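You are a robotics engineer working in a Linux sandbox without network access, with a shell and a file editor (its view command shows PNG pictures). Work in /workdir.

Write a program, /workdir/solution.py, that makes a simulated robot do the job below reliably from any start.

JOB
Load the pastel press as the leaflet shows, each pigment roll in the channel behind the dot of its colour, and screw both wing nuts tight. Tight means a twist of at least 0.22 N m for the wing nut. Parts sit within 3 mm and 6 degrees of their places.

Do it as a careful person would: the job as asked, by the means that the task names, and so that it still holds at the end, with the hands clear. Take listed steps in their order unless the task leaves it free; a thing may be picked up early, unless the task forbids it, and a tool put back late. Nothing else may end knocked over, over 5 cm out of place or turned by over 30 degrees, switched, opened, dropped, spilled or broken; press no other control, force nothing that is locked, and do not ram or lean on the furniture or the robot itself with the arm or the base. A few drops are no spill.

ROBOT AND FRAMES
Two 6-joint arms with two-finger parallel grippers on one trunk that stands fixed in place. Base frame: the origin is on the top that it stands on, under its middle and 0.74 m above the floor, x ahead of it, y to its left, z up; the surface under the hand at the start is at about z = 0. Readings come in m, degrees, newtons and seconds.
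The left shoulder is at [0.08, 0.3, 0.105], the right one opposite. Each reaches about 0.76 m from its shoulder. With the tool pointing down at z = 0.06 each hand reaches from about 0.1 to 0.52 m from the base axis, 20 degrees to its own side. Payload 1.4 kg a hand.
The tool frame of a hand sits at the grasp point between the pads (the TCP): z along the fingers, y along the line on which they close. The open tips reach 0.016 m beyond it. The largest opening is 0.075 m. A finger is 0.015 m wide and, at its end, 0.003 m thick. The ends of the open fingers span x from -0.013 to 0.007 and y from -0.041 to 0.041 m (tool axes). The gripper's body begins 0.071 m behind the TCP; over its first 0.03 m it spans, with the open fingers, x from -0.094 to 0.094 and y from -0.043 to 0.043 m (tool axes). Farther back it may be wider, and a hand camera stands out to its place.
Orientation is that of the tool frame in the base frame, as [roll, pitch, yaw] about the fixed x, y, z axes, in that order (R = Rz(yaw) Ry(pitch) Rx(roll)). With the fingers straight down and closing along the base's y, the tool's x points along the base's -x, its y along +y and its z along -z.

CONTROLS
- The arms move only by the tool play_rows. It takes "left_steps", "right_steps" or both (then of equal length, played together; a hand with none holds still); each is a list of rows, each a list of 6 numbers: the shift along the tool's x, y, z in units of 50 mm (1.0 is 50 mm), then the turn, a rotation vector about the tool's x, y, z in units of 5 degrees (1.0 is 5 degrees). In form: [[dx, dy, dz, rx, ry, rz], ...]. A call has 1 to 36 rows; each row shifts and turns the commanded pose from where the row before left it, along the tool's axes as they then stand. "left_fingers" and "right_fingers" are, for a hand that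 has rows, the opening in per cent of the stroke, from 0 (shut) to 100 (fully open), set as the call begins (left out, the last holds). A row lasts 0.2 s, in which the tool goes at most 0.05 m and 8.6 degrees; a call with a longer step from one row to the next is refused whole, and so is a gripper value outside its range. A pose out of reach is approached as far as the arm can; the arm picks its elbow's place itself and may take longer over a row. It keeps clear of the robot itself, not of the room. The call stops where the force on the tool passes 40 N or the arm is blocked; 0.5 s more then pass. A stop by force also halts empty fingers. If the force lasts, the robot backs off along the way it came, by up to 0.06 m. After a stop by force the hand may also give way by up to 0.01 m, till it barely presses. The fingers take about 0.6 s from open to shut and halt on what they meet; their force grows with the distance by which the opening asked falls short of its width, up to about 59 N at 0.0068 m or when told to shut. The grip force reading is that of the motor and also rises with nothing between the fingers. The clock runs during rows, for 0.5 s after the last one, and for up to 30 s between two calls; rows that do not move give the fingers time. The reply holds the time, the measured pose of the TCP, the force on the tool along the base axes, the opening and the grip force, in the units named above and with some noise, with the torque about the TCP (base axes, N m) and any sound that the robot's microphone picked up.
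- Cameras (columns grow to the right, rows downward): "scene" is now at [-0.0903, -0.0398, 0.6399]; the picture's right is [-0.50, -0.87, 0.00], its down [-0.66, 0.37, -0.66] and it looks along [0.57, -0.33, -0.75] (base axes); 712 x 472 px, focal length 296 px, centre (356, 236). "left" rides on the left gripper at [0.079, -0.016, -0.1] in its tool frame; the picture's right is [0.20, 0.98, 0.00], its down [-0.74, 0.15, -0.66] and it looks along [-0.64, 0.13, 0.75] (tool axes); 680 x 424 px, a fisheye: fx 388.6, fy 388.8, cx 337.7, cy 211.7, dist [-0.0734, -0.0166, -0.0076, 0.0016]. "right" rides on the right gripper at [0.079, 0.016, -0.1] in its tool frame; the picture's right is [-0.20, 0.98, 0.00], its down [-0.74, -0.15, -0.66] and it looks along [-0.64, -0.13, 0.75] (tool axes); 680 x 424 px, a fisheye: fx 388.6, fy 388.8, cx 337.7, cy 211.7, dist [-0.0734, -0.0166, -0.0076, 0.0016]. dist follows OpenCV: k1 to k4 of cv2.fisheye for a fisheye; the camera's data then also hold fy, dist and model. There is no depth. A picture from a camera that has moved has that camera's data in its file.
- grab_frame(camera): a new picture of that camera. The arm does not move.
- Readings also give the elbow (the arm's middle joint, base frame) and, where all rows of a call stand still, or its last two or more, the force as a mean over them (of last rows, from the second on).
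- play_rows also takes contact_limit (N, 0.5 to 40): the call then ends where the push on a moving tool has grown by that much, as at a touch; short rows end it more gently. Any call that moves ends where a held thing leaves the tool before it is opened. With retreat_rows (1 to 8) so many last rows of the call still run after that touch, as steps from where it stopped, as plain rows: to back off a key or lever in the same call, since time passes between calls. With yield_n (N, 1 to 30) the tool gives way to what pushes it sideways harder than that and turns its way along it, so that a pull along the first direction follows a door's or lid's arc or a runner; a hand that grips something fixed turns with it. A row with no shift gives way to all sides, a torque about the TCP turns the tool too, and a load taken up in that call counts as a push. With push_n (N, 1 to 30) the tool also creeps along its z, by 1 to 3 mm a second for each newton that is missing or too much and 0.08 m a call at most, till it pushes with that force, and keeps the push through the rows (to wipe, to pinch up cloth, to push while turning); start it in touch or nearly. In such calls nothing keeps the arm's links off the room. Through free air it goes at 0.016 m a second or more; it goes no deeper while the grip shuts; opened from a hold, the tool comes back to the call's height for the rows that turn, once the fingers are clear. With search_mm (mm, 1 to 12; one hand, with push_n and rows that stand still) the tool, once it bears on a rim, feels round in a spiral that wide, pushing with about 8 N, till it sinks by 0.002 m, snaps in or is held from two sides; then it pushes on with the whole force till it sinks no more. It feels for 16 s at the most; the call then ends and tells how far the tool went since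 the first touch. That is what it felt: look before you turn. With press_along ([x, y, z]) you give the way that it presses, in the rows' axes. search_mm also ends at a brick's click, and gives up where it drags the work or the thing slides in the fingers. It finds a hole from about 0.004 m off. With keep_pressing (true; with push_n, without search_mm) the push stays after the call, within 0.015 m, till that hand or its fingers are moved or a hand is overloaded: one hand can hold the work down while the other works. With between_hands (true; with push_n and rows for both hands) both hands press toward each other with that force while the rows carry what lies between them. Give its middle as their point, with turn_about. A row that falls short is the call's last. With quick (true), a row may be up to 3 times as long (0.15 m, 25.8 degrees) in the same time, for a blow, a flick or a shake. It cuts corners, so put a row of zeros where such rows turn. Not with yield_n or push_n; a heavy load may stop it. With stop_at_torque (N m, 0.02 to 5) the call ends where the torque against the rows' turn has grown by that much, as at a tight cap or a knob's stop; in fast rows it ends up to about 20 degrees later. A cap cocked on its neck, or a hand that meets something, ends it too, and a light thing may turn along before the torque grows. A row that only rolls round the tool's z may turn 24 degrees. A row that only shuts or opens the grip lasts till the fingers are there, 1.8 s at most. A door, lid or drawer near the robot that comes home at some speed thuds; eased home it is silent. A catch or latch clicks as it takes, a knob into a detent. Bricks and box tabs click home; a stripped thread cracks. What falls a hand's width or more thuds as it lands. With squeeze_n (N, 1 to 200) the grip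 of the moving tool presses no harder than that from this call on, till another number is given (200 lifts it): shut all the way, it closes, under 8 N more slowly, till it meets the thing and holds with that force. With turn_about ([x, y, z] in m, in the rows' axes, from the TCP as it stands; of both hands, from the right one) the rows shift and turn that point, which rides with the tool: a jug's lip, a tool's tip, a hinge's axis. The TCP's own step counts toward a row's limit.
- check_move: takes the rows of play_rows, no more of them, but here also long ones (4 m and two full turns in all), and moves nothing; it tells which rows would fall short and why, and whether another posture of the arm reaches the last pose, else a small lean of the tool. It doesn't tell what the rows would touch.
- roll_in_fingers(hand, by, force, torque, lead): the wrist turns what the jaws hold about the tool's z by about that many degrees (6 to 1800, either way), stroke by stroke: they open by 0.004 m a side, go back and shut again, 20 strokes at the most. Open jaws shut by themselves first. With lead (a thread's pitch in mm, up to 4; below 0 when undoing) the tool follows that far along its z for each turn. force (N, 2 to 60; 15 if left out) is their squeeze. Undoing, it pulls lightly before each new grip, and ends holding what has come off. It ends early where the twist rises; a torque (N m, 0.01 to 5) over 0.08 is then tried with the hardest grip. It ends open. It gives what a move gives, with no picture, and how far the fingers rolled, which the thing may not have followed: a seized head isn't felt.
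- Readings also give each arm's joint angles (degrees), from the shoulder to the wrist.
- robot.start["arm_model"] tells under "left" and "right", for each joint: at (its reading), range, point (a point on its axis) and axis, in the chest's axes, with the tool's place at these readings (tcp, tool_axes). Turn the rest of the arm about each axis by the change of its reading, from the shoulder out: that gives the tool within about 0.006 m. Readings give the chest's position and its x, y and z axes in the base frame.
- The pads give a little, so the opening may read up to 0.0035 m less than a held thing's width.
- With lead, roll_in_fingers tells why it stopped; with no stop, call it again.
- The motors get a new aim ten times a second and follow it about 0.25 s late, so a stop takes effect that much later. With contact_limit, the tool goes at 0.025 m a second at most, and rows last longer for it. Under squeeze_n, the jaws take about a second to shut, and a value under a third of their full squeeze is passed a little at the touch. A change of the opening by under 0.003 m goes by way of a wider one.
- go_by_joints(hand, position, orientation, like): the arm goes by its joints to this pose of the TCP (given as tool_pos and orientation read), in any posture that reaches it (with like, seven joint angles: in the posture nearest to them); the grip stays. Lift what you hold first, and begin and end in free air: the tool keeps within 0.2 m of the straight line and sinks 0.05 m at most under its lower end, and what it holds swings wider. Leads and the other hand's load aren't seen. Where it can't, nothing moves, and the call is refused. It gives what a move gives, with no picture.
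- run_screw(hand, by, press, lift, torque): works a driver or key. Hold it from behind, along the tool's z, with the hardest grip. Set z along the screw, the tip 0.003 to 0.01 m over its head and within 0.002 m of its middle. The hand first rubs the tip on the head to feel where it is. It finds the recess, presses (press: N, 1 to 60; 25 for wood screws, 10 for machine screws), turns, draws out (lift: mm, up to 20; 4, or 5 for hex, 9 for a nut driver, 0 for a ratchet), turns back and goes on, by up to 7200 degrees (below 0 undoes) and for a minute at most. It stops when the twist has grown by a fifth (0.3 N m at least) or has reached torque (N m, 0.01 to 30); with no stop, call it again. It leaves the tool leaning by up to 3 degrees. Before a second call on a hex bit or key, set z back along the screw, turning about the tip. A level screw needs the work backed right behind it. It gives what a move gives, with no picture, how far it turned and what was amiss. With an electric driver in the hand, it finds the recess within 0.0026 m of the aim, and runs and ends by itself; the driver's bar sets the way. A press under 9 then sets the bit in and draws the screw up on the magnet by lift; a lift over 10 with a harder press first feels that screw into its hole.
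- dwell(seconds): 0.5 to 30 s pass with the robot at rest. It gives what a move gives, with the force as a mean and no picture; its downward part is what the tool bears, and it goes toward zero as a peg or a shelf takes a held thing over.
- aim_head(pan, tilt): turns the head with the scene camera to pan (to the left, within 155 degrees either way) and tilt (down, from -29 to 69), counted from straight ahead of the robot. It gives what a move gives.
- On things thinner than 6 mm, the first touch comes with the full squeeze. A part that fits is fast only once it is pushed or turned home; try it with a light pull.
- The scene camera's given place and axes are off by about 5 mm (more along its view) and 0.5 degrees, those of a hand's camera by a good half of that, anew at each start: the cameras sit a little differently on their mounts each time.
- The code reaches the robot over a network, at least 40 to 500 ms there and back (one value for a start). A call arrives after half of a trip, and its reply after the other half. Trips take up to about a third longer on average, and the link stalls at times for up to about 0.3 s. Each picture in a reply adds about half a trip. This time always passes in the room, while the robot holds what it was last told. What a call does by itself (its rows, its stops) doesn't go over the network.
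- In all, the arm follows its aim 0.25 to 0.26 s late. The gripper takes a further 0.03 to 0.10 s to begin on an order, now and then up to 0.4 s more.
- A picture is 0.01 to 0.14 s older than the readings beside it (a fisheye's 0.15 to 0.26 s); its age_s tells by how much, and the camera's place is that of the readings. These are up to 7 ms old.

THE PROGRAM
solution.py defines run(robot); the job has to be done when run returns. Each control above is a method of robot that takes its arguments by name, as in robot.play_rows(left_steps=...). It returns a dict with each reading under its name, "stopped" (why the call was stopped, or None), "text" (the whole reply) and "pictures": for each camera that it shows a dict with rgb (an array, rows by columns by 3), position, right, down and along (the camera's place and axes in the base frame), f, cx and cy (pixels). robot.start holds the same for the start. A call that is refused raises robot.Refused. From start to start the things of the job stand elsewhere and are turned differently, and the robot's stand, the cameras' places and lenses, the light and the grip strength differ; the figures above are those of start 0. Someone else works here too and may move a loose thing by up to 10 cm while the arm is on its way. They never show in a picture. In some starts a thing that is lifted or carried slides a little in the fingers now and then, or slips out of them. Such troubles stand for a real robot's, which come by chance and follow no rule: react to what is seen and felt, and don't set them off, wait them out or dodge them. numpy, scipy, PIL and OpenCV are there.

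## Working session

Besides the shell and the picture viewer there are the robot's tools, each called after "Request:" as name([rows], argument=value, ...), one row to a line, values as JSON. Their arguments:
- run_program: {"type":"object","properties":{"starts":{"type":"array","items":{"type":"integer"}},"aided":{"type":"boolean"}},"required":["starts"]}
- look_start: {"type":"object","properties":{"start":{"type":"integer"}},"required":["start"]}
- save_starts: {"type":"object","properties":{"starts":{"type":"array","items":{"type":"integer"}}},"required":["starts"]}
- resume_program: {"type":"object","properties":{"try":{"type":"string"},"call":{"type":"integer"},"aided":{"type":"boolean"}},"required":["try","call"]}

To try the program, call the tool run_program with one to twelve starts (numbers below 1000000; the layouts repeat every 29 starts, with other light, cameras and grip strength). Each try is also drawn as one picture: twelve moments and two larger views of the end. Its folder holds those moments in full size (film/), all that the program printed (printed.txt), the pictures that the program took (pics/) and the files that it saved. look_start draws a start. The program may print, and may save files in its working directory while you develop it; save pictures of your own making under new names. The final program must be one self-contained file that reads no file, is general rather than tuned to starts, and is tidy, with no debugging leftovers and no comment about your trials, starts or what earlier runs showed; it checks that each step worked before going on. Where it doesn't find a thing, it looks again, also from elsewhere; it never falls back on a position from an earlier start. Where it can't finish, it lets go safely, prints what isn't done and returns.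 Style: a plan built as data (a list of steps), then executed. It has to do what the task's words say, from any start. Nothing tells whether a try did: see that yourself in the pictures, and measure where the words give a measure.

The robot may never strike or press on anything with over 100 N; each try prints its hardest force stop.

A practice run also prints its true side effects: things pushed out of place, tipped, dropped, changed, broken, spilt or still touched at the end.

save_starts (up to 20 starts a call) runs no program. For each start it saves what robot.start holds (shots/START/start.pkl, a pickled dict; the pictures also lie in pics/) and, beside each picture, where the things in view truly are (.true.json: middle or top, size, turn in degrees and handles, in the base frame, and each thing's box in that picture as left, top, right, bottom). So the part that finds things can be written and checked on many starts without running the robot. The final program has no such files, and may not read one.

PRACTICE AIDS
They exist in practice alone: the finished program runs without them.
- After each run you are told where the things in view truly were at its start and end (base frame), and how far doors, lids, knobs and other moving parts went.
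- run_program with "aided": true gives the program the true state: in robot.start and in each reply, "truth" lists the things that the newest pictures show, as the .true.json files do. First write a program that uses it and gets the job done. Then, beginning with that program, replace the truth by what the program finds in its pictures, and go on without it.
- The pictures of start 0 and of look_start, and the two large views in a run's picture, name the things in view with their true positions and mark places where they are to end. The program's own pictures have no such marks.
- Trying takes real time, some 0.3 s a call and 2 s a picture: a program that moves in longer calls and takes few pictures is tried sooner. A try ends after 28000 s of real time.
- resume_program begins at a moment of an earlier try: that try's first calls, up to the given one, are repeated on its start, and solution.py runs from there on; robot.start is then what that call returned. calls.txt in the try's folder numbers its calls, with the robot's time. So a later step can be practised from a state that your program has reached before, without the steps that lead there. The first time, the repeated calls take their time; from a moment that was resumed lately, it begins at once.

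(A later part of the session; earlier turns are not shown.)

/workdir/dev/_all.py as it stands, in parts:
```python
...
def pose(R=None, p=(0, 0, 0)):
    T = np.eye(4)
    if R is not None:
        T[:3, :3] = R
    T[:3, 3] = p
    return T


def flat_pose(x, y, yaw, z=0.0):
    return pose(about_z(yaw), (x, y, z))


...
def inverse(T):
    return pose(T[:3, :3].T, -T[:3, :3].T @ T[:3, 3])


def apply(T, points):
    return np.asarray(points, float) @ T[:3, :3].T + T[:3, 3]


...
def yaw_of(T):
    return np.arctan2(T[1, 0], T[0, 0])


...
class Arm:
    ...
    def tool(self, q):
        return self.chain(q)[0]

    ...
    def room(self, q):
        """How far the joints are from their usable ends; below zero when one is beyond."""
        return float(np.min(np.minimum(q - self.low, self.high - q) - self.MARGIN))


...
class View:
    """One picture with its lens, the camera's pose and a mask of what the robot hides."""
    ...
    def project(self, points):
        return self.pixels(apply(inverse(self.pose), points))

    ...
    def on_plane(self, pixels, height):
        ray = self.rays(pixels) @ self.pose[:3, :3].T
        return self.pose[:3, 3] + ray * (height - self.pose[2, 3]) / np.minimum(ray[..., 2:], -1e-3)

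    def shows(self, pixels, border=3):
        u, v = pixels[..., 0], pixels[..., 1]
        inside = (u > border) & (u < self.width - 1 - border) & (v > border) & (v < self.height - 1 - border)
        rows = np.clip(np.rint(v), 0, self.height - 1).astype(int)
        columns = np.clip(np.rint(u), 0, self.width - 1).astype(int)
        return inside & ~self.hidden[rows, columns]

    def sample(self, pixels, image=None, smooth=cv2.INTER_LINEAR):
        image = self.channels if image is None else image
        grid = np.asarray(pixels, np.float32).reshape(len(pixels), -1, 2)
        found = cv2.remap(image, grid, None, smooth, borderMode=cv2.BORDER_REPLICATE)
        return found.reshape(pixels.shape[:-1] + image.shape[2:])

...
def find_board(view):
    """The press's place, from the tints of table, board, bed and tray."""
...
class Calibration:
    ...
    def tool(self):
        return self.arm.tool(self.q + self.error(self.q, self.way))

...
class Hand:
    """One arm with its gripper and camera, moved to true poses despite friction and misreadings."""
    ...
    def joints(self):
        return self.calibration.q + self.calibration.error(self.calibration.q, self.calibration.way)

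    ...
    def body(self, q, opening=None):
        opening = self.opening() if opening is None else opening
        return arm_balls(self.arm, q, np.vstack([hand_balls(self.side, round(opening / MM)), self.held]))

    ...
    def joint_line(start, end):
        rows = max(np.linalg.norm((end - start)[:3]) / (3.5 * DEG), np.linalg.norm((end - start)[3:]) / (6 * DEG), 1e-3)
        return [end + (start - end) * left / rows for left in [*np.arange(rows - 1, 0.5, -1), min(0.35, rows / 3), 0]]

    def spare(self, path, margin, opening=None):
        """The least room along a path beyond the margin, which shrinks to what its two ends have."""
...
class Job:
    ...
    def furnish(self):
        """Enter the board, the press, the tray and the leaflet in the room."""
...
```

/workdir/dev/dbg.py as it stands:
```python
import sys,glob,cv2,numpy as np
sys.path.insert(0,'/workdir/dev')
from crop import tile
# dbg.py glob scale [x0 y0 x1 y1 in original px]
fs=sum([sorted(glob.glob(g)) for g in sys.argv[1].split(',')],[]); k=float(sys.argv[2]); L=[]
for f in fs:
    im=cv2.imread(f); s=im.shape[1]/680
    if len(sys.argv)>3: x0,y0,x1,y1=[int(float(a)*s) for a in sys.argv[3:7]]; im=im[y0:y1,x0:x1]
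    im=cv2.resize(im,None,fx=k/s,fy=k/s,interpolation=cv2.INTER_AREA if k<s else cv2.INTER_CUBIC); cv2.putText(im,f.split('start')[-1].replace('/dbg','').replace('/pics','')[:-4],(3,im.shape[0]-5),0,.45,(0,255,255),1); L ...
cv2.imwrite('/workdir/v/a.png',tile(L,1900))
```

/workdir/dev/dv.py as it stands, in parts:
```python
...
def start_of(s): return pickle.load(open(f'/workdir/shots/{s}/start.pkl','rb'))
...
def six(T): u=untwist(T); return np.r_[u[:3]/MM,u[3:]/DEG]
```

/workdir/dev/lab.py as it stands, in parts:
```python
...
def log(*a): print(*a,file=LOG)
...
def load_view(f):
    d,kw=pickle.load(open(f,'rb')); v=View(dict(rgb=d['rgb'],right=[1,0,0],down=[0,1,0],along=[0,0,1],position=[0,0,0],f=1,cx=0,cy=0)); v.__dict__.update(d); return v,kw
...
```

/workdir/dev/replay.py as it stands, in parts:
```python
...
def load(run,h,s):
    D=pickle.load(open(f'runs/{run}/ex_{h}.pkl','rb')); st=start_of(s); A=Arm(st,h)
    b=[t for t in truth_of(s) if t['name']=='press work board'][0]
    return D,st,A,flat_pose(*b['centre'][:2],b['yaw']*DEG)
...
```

View /workdir/v/a.png

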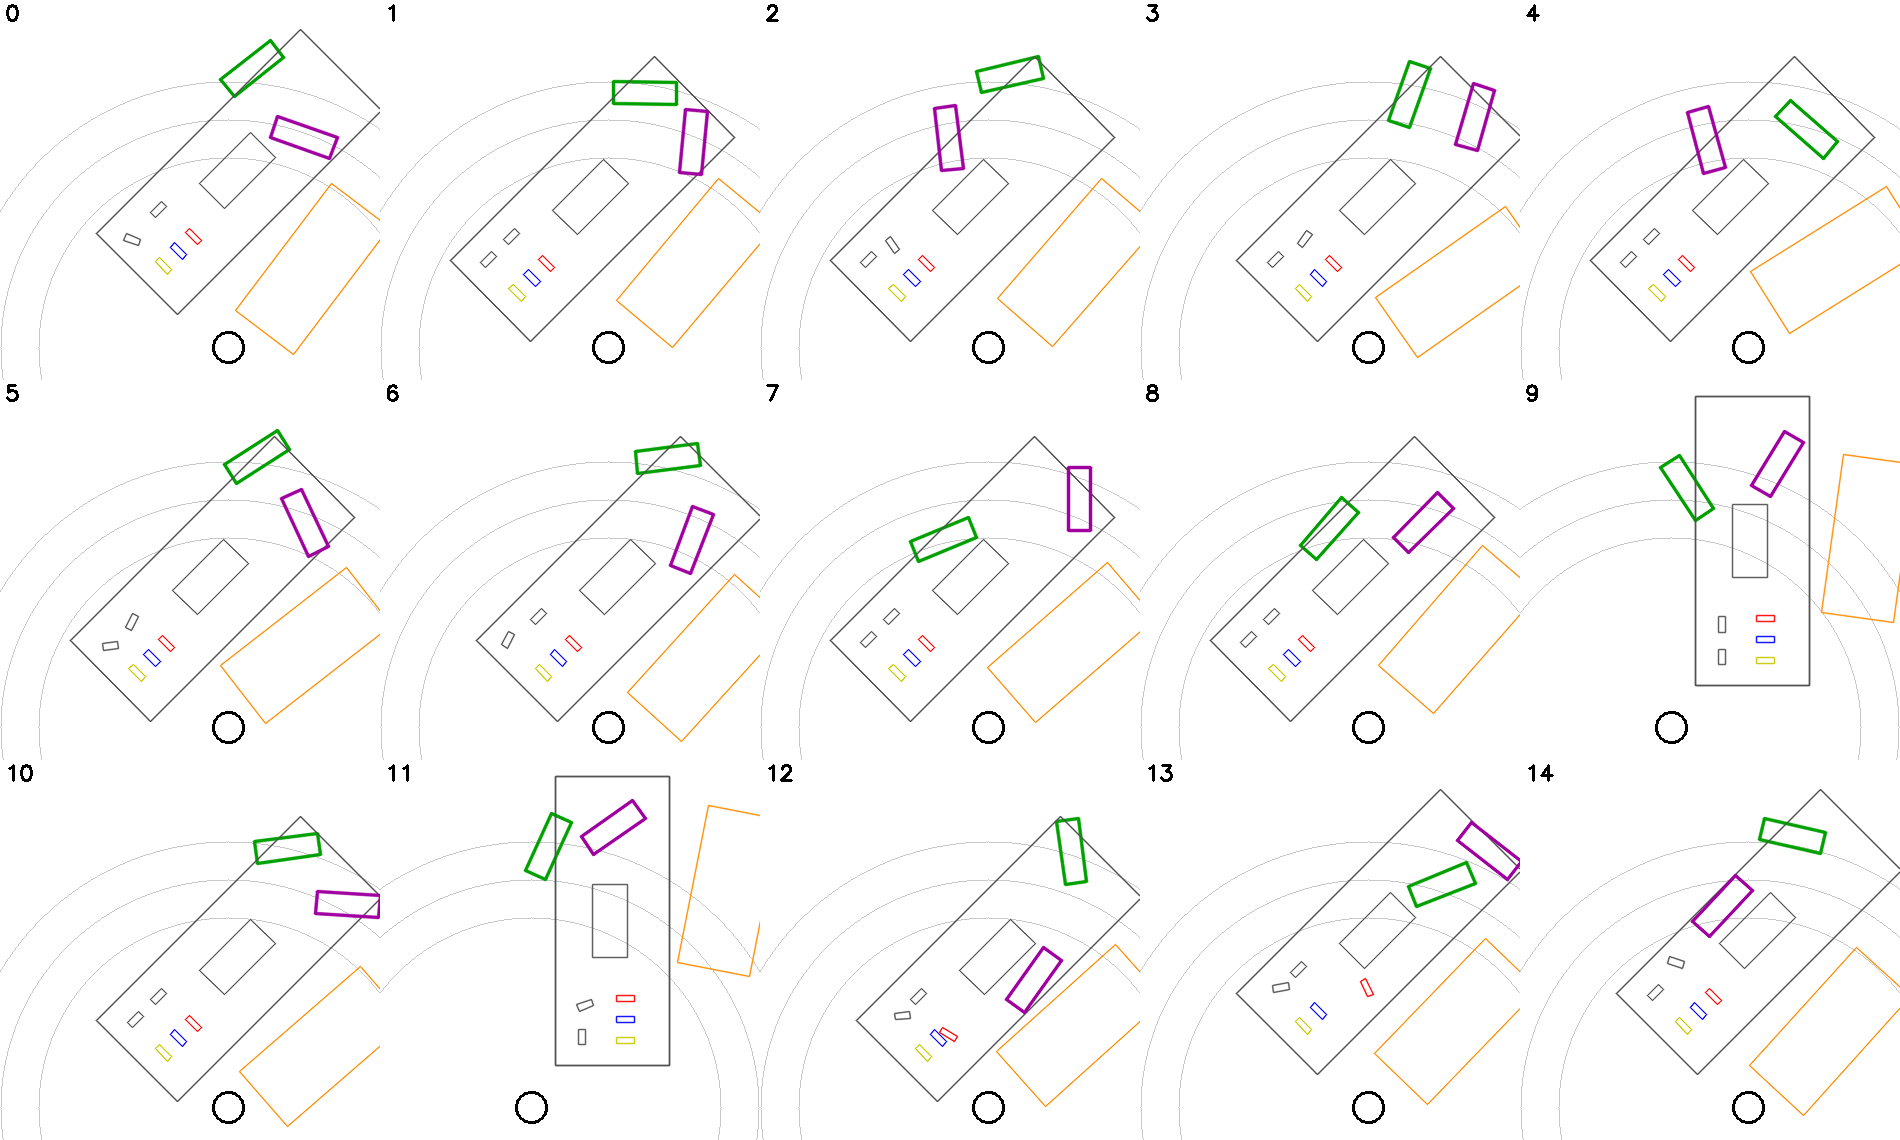

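View /workdir/v/b.png

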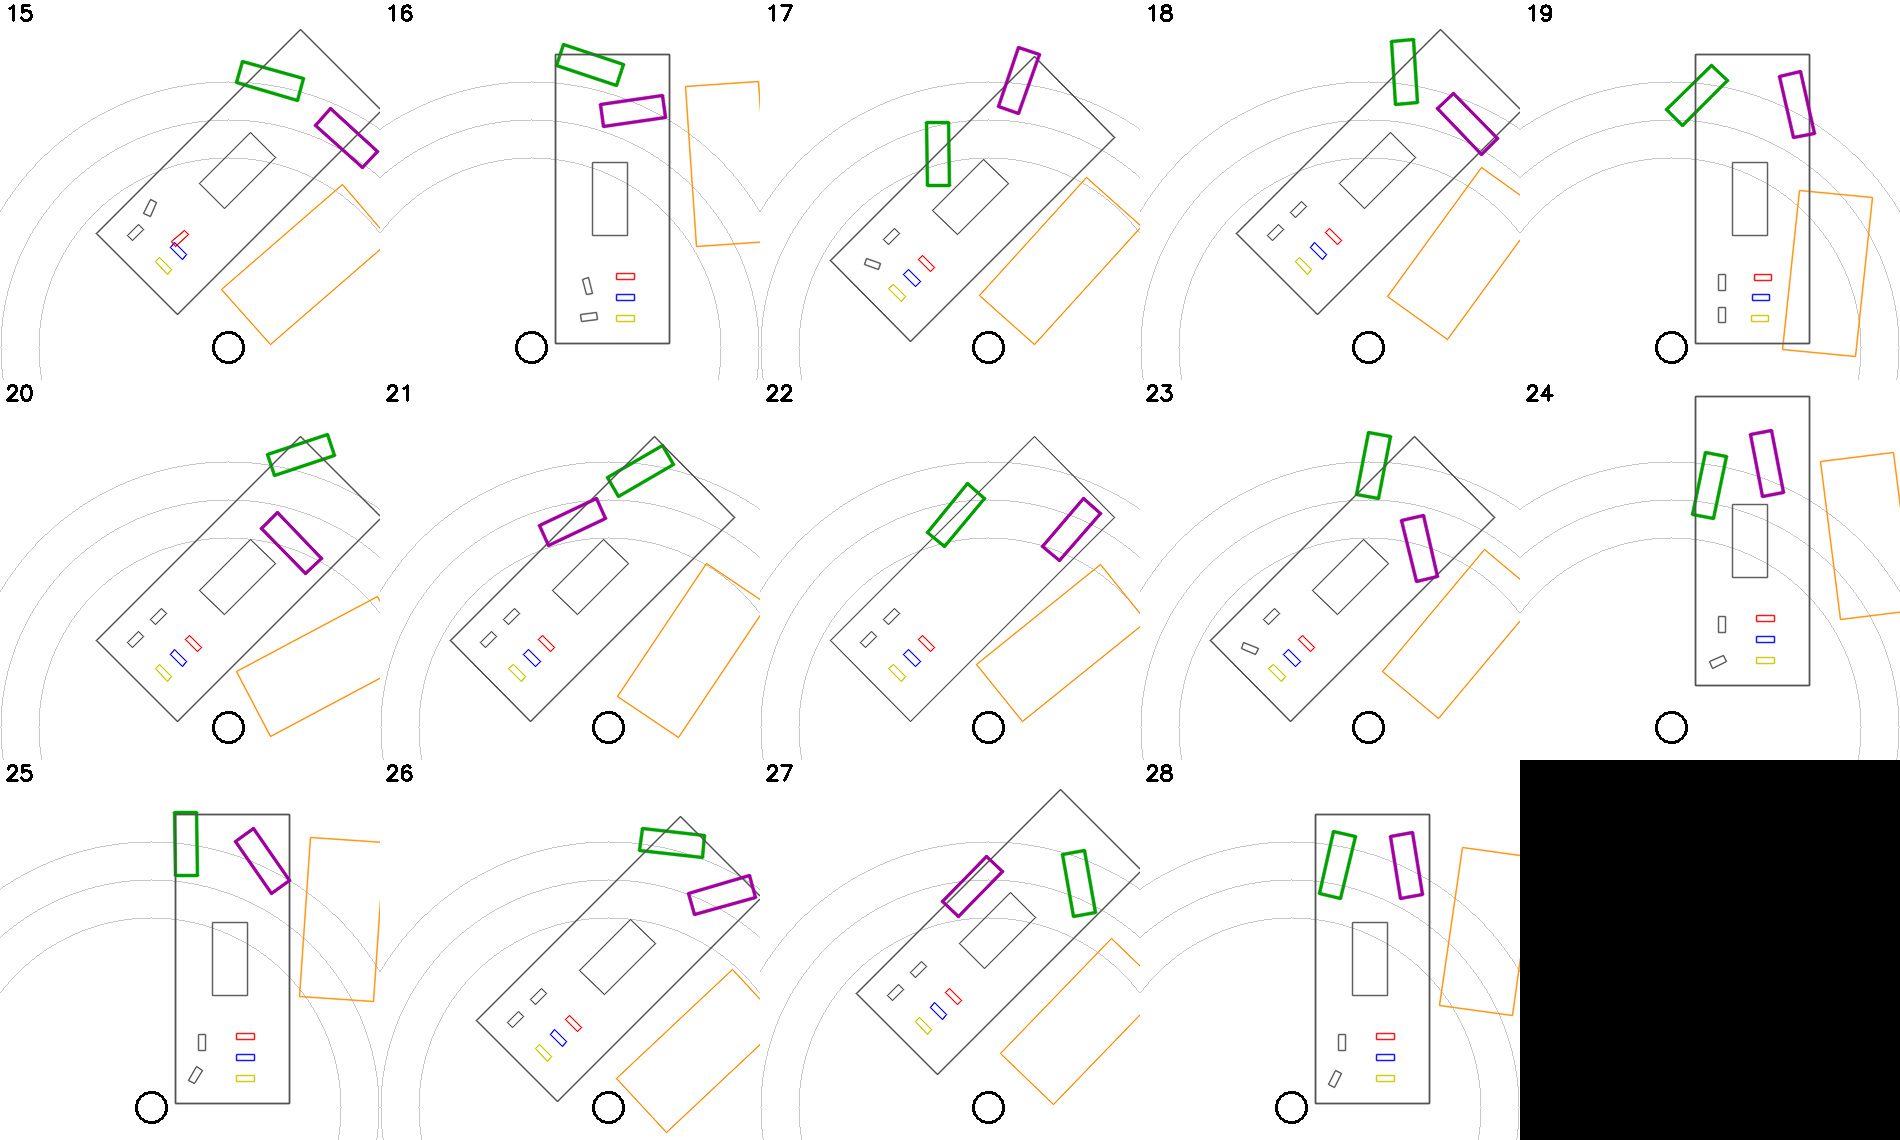

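View /workdir/runs/021_start138/film.png

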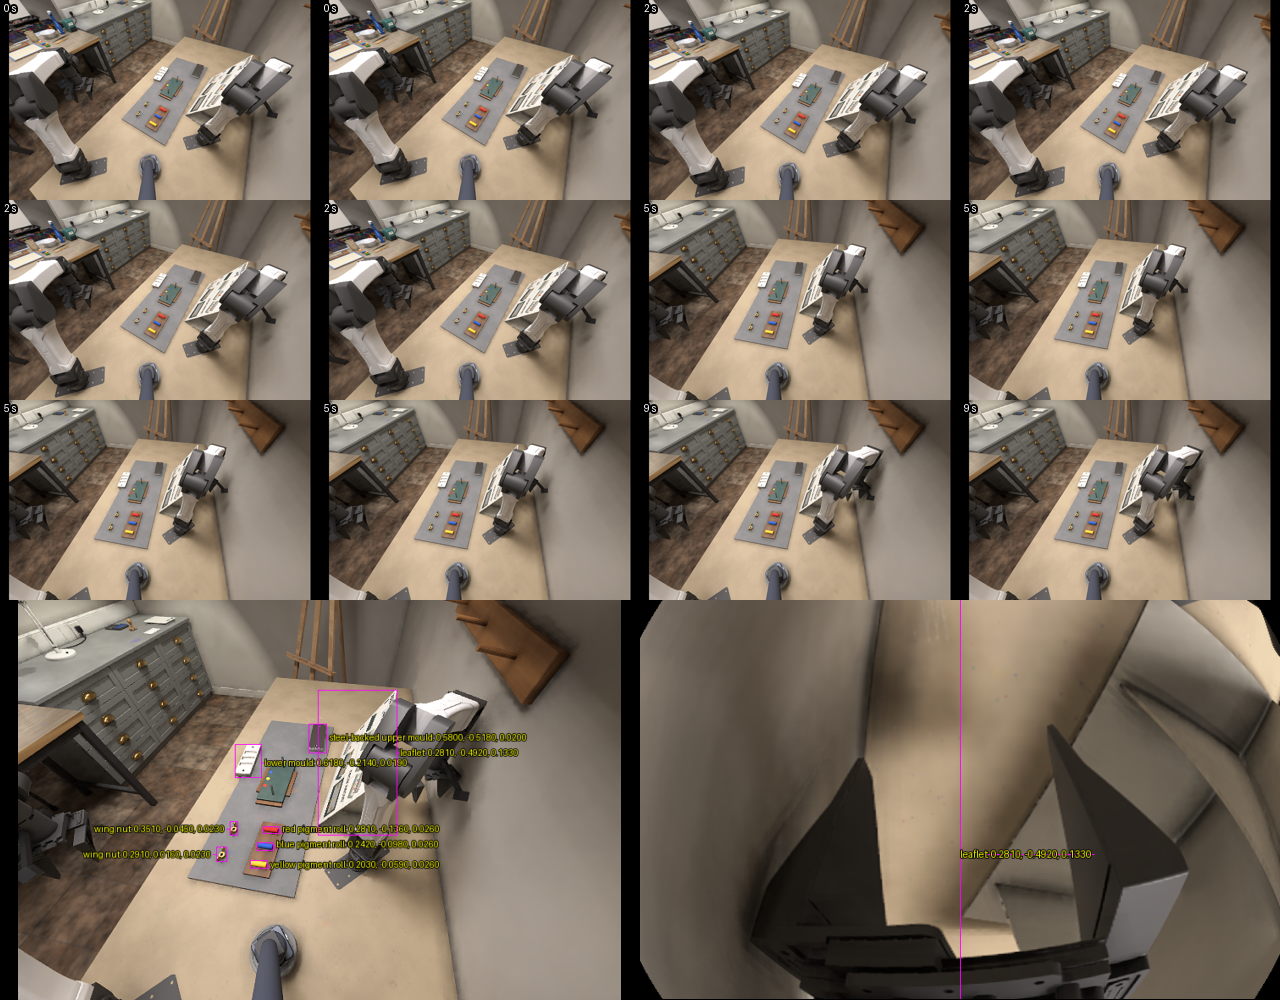

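```bash
cd /workdir/dev; cat > a.py <<'EOF'
from lab import *
v,kw=load_view('/workdir/runs/021_start138/views/0004.pkl')
st=start_of(22)
class R: start=st
job=Job(R); press=kw['press']; job.hand=Hand(R,'right',job.room,press); 
fit=find_board(View(st['pictures']['scene'])); 
job.leaflet=inverse(press)@kw['items'][0]; job.furnish()
hand=job.hand; q=hand.joints(); print(q/DEG, hand.tool())
print('leaflet',six(kw['items'][0]), yaw_of(kw['items'][0])/DEG)
start, goal = hand.joints(), np.array([35, -18, 74, 82, 90, 0]) * DEG
for dodge in np.array([0,-5,-10, -15, 15, -25, 25]) * DEG:
    low, high = np.append(start[0] + dodge, start[1:]), np.append(start[0] + dodge, goal[1:])
    path = [start] + hand.joint_line(start, low) + hand.joint_line(low, high) + hand.joint_line(high, goal)
    print(dodge/DEG,hand.spare(path,30*MM)/MM,[int(job.room.gap(hand.body(p))/MM) for p in path])
print(open('/workdir/runs/021_start138/calls.txt').read()[-1500:])
import json
# wall: project table edge
for px in [(505,470),(490,330),(470,130)]: print(v.on_plane(np.array(px,float),0))
cv2.imwrite('/workdir/v/a.png',cv2.resize(v.rgb[...,::-1],None,fx=2,fy=2))
EOF
python a.py
```

```text
[-66.11  -1.59 106.66  73.67  90.35 -66.12] [[-1.    0.    0.    0.12]
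 [ 0.    1.   -0.02 -0.55]
 [-0.   -0.02 -1.    0.12]
 [ 0.    0.    0.    1.  ]]
leaflet [ 360.89 -425.49    3.67   -1.45    1.65  128.85] 128.87219485567857
0.0 -33.088659930399274 [14, 14, 14, 17, 16, 6, -3, 7, 20, 28, 34, 37, 40, 42, 42, 43, 43, 43, 43, 43, 43, 43, 43, 43, 43, 43, 43, 43, 43, 43, 43, 43, 43, 43, 43, 42, 42, 42, 41, 40, 39, 38, 37, 36, 36]
-5.0 -9.423406697055821 [14, 14, 14, 17, 20, 23, 20, 26, 32, 35, 37, 38, 40, 41, 42, 42, 42, 43, 43, 43, 43, 43, 43, 43, 43, 43, 43, 43, 43, 43, 43, 43, 43, 43, 43, 43, 43, 42, 42, 41, 40, 39, 38, 37, 36, 36]
-10.0 1.4999999999999996 [14, 14, 15, 15, 15, 18, 20, 23, 26, 29, 32, 35, 37, 38, 40, 41, 42, 42, 42, 42, 43, 43, 43, 43, 43, 43, 43, 43, 43, 43, 43, 43, 43, 43, 43, 43, 43, 43, 43, 43, 42, 42, 42, 41, 40, 39, 38, 37, 36, 36]
-14.999999999999998 1.4999999999999996 [14, 14, 15, 15, 16, 16, 18, 21, 23, 26, 29, 31, 34, 37, 38, 39, 41, 41, 41, 42, 42, 42, 42, 43, 43, 43, 43, 43, 43, 43, 43, 43, 43, 43, 43, 43, 43, 43, 43, 43, 43, 43, 43, 42, 42, 41, 40, 39, 38, 37, 36, 36]
14.999999999999998 -60.35839809858955 [14, 13, 5, -10, -24, -29, -21, -30, -13, -13, -11, -8, -5, 4, 20, 37, 42, 43, 43, 43, 43, 43, 43, 43, 43, 43, 43, 43, 43, 43, 43, 43, 43, 43, 42, 42, 42, 41, 40, 39, 38, 37, 36, 36]
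-25.0 1.4999999999999996 [14, 14, 15, 15, 16, 17, 17, 18, 18, 20, 22, 24, 26, 29, 31, 33, 36, 38, 39, 40, 40, 40, 41, 41, 41, 42, 42, 42, 43, 43, 43, 43, 43, 43, 43, 43, 43, 43, 43, 43, 43, 43, 43, 43, 43, 43, 43, 43, 43, 42, 42, 41, 40, 39, 38, 37, 36, 36]
25.0 -63.400462646085785 [14, 13, 5, -10, -25, -30, -33, -22, -17, -17, -17, -14, -11, -8, -6, -2, 3, 16, 32, 43, 43, 43, 43, 43, 43, 43, 43, 43, 43, 43, 43, 43, 43, 43, 42, 42, 42, 41, 40, 39, 38, 37, 36, 36]
1 1.3 s aim_head
2 1.6 s grab_frame
3 4.5 s aim_head
4 4.8 s grab_frame
5 8.4 s play_rows

[-0.28 -0.24  0.  ]
[-0.1  -0.43  0.  ]
[ 0.51 -1.08  0.  ]
```

View /workdir/v/a.png

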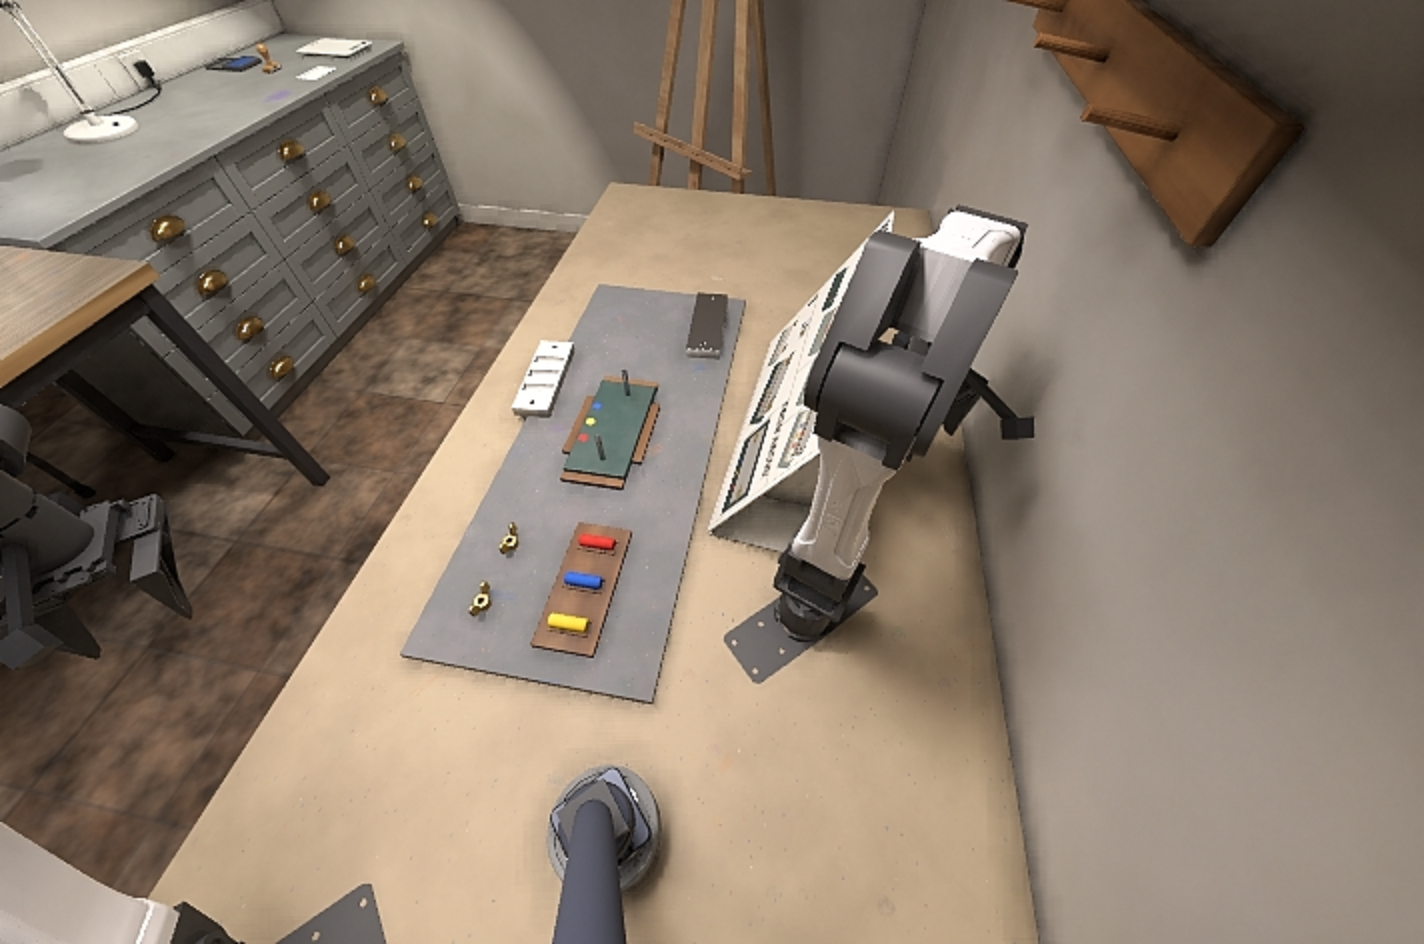

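```bash
cd /workdir; python dev/dbg.py 'runs/021_start131/dbg/*survey*,runs/021_start129/dbg/*survey*,runs/021_start125/dbg/*survey*' 0.68; cat dev/crop.py
```

```text
import sys,cv2,numpy as np
def crop(im,x0,y0,x1,y1,k,gamma=1.0,grid=True):
    c=cv2.resize(im[y0:y1,x0:x1],None,fx=k,fy=k,interpolation=cv2.INTER_CUBIC)
    if gamma!=1: c=(255*(c/255.)**gamma).astype(np.uint8)
    if grid:
        for x in range((x0//20+1)*20,x1,20): cv2.line(c,(int((x-x0+.5)*k),0),(int((x-x0+.5)*k),6),(0,255,255)); cv2.putText(c,str(x),(int((x-x0)*k)-10,18),0,0.35,(0,255,255))
        for y in range((y0//20+1)*20,y1,20): cv2.line(c,(0,int((y-y0+.5)*k)),(6,int((y-y0+.5)*k)),(0,255,255)); cv2.putText(c,str(y),(8,int((y-y0+.5)*k)+4),0,0.35,(0,255,255))
    return c
def tile(L,W=1500):
    rows=[];cur=[];w=0
    for c in L:
        if w+c.shape[1]>W and cur: rows.append(cur);cur=[];w=0
        cur.append(c);w+=c.shape[1]
    rows.append(cur);out=[]
    Wm=max(sum(c.shape[1] for c in r) for r in rows)
    for r in rows:
        h=max(c.shape[0] for c in r); a=np.hstack([np.pad(c,((0,h-c.shape[0]),(0,0),(0,0))) for c in r]); out.append(np.pad(a,((0,0),(0,Wm-a.shape[1]),(0,0))))
    return np.vstack(out)
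```

View /workdir/v/a.png

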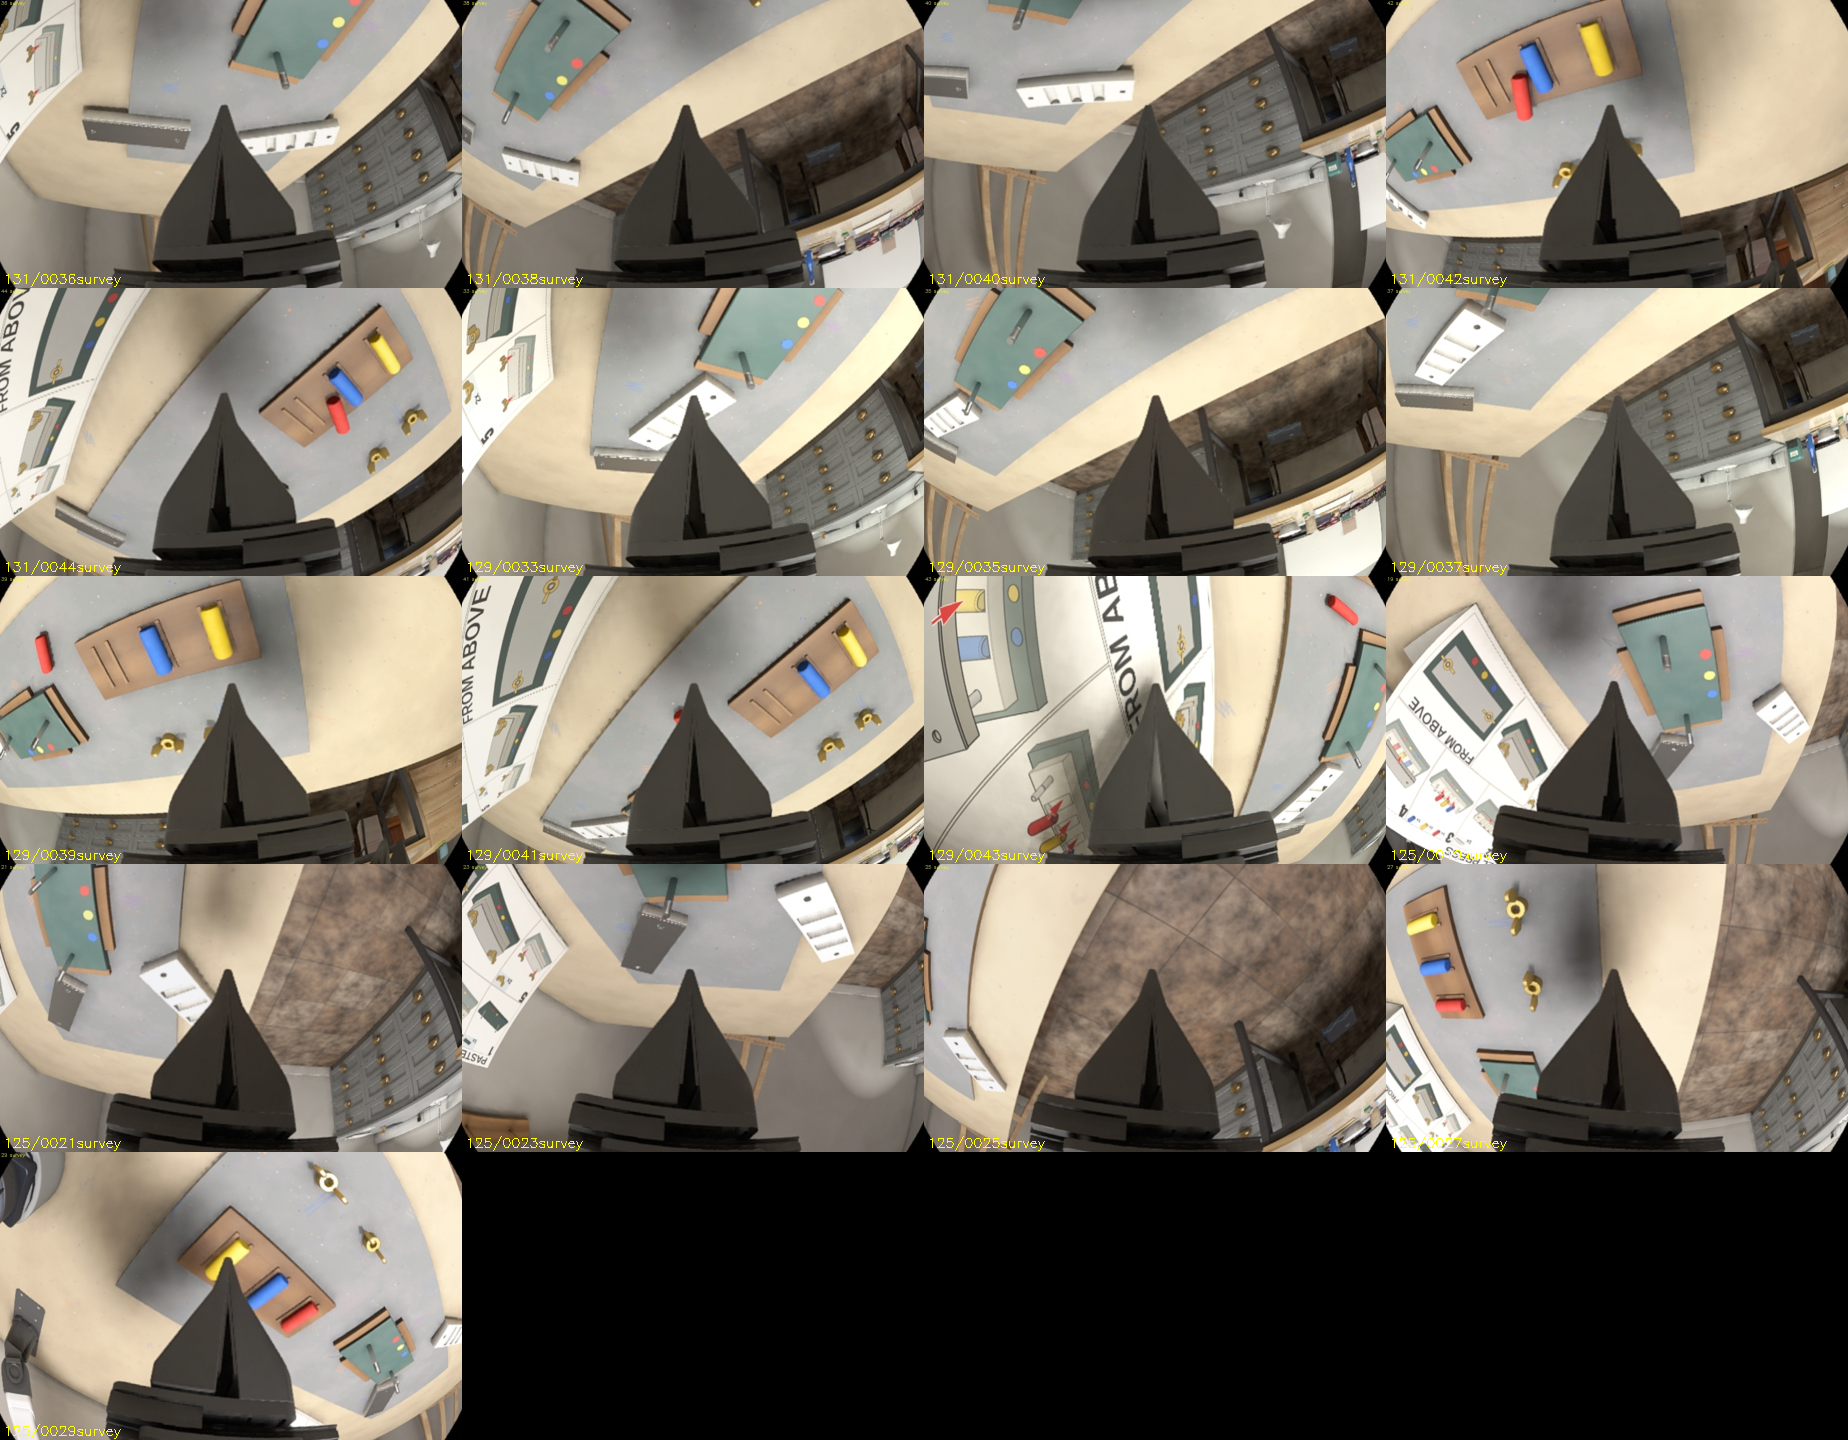

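```bash
cd /workdir/dev; cat > a.py <<'EOF'
from lab import *
# colour statistics of the parts in survey views
rows={}
for f in sorted(glob.glob('/workdir/runs/021_start*/views/*.pkl')):
    v,kw=load_view(f)
    if kw['tag']!='survey': continue
    T=kw['truth']; b=T['press work board'][0]; B=flat_pose(*b['centre'][:2],b['yaw']*DEG); C=kw['press']@inverse(B)
    L=np.log(cv2.GaussianBlur(v.rgb.astype(np.float32),(0,0),1)+8)
    def add(n,p):
        px=v.project(np.atleast_2d(p)); ok=v.shows(px)&(np.linalg.norm(np.atleast_2d(p)-v.pose[:3,3],axis=1)<.35)
        if ok.any():
            s=v.sample(px[ok][:,None],L)[:,0]; rows.setdefault(n,[]).extend(np.c_[s[:,0]-s[:,1],s[:,1]-s[:,2],s[:,1]])
    for n,ts in T.items():
        for t in ts:
            P=C@flat_pose(*t['centre'][:2],t['yaw']*DEG,t['centre'][2])
            if 'roll' in n: add(n,P[:3,3])
            if 'nut' in n: add(n,apply(P,[(0,0.006,-.002),(0,-.006,-.002),(.015,0,.003),(-.015,0,.003)]))
            if 'mould' in n: add(n,apply(P,[(.052,0,.009),(-.052,0,.009),(.017,0,.009)]))
    P=kw['press']
    add('tray',apply(P,[(.232,.035,.017),(.288,.035,.017)])); add('board',apply(P,[(.15,-.1,.01),(.26,-.04,.01),(-.15,0,.01)])); add('table',apply(P,[(.15,-.18,0),(.26,-.18,0),(.42,0,0)])); add('bed',apply(P,[(0,0,.023)]))
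    for n,x in (('dr',.0345),('dy',0),('db',-.0345)): add(n,apply(P,[(x,DOT_Y,BED_TOP)]))
for n,r in rows.items(): print(n,len(r),*[np.percentile(np.array(r)[:,k],[3,25,50,75,97]) for k in range(3)])
EOF
python a.py; python - <<'EOF'
import json
for t in json.load(open('/workdir/shots/15/pics/000_scene.true.json'))['things']: print(t)
EOF
```

```text
board 34 [-0.11 -0.02 -0.01  0.01  0.02] [-0.12 -0.05 -0.01  0.02  0.07] [4.74 4.99 5.13 5.19 5.32]
db 16 [-0.45 -0.4  -0.38 -0.34 -0.31] [-0.56 -0.51 -0.48 -0.45 -0.38] [4.97 5.   5.05 5.1  5.19]
table 24 [0.05 0.08 0.1  0.11 0.13] [0.11 0.16 0.19 0.21 0.24] [5.09 5.24 5.31 5.43 5.5 ]
bed 16 [-0.27 -0.2  -0.19 -0.18 -0.14] [-0.02  0.03  0.05  0.09  0.11] [4.84 4.88 4.95 4.99 5.12]
dr 14 [0.65 0.73 0.82 0.85 0.94] [0.01 0.03 0.07 0.11 0.14] [4.6  4.67 4.74 4.83 4.92]
dy 11 [-0.   -0.    0.    0.03  0.07] [0.39 0.5  0.59 0.72 0.83] [5.49 5.51 5.53 5.57 5.57]
lower mould 13 [-0.03 -0.    0.    0.    0.01] [-0.01 -0.    0.    0.    0.01] [5.51 5.56 5.57 5.57 5.57]
red pigment roll 16 [0.95 1.03 1.09 1.13 1.18] [0.06 0.09 0.12 0.15 0.2 ] [4.28 4.39 4.47 4.53 4.59]
wing nut 89 [0.01 0.1  0.15 0.21 0.26] [0.12 0.44 0.54 0.64 0.78] [4.06 4.6  4.98 5.27 5.5 ]
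tray 30 [0.16 0.23 0.24 0.27 0.3 ] [0.13 0.2  0.25 0.28 0.34] [4.42 4.8  4.91 4.94 5.02]
blue pigment roll 15 [-0.65 -0.58 -0.57 -0.54 -0.51] [-0.7  -0.64 -0.59 -0.56 -0.55] [4.61 4.77 4.86 4.97 5.01]
steel-backed upper mould 6 [0.03 0.03 0.03 0.03 0.05] [0.03 0.03 0.03 0.04 0.05] [4.43 4.73 4.76 4.78 4.86]
yellow pigment roll 12 [0.04 0.14 0.17 0.19 0.24] [0.69 1.16 1.26 1.36 1.5 ] [4.57 5.09 5.34 5.42 5.53]
{'name': 'lower mould', 'centre': [0.761, -0.409, 0.019], 'size': [0.166, 0.058, 0.018], 'yaw': 74.0, 'tilt': 0, 'foot_top_z': [0.01, 0.028], 'box': [425, 136, 458, 154]}
{'name': 'steel-backed upper mould', 'centre': [0.61, -0.61, 0.02], 'size': [0.166, 0.058, 0.02], 'yaw': -132.0, 'tilt': 0, 'foot_top_z': [0.01, 0.03], 'box': [510, 155, 573, 175]}
{'name': 'blue pigment roll', 'centre': [0.313, -0.168, 0.026], 'size': [0.016, 0.045, 0.016], 'yaw': 135.0, 'tilt': 0, 'foot_top_z': [0.018, 0.034], 'box': [397, 274, 419, 291]}
{'name': 'yellow pigment roll', 'centre': [0.274, -0.129, 0.026], 'size': [0.016, 0.045, 0.016], 'yaw': 135.0, 'tilt': 0, 'foot_top_z': [0.018, 0.034], 'box': [381, 292, 404, 310]}
{'name': 'red pigment roll', 'centre': [0.347, -0.171, 0.026], 'size': [0.016, 0.045, 0.016], 'yaw': -138.0, 'tilt': 90, 'foot_top_z': [0.018, 0.034], 'box': [396, 259, 415, 278]}
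{'name': 'wing nut', 'centre': [0.426, -0.094, 0.023], 'size': [0.041, 0.018, 0.025], 'yaw': -26.0, 'tilt': 0, 'foot_top_z': [0.01, 0.035], 'box': [359, 235, 368, 252]}
{'name': 'wing nut', 'centre': [0.362, -0.055, 0.023], 'size': [0.041, 0.018, 0.025], 'yaw': 135.0, 'tilt': 0, 'foot_top_z': [0.01, 0.035], 'box': [343, 260, 356, 277]}
{'name': 'press work board', 'centre': [0.521, -0.327, 0.011], 'size': [0.76, 0.3, 0.021], 'yaw': 135.0, 'tilt': 0, 'foot_top_z': [0.0, 0.021], 'box': [301, 128, 528, 368]}
{'name': 'press bed', 'centre': [0.525, -0.323, 0.042], 'size': [0.19, 0.092, 0.064], 'yaw': 135.0, 'tilt': 0, 'foot_top_z': [0.01, 0.074], 'box': [414, 177, 479, 238]}
{'name': 'leaflet', 'centre': [0.277, -0.504, 0.133], 'size': [0.42, 0.193, 0.265], 'yaw': 131.0, 'tilt': 0, 'foot_top_z': [0.0, 0.265], 'box': [477, 144, 710, 397]}
```

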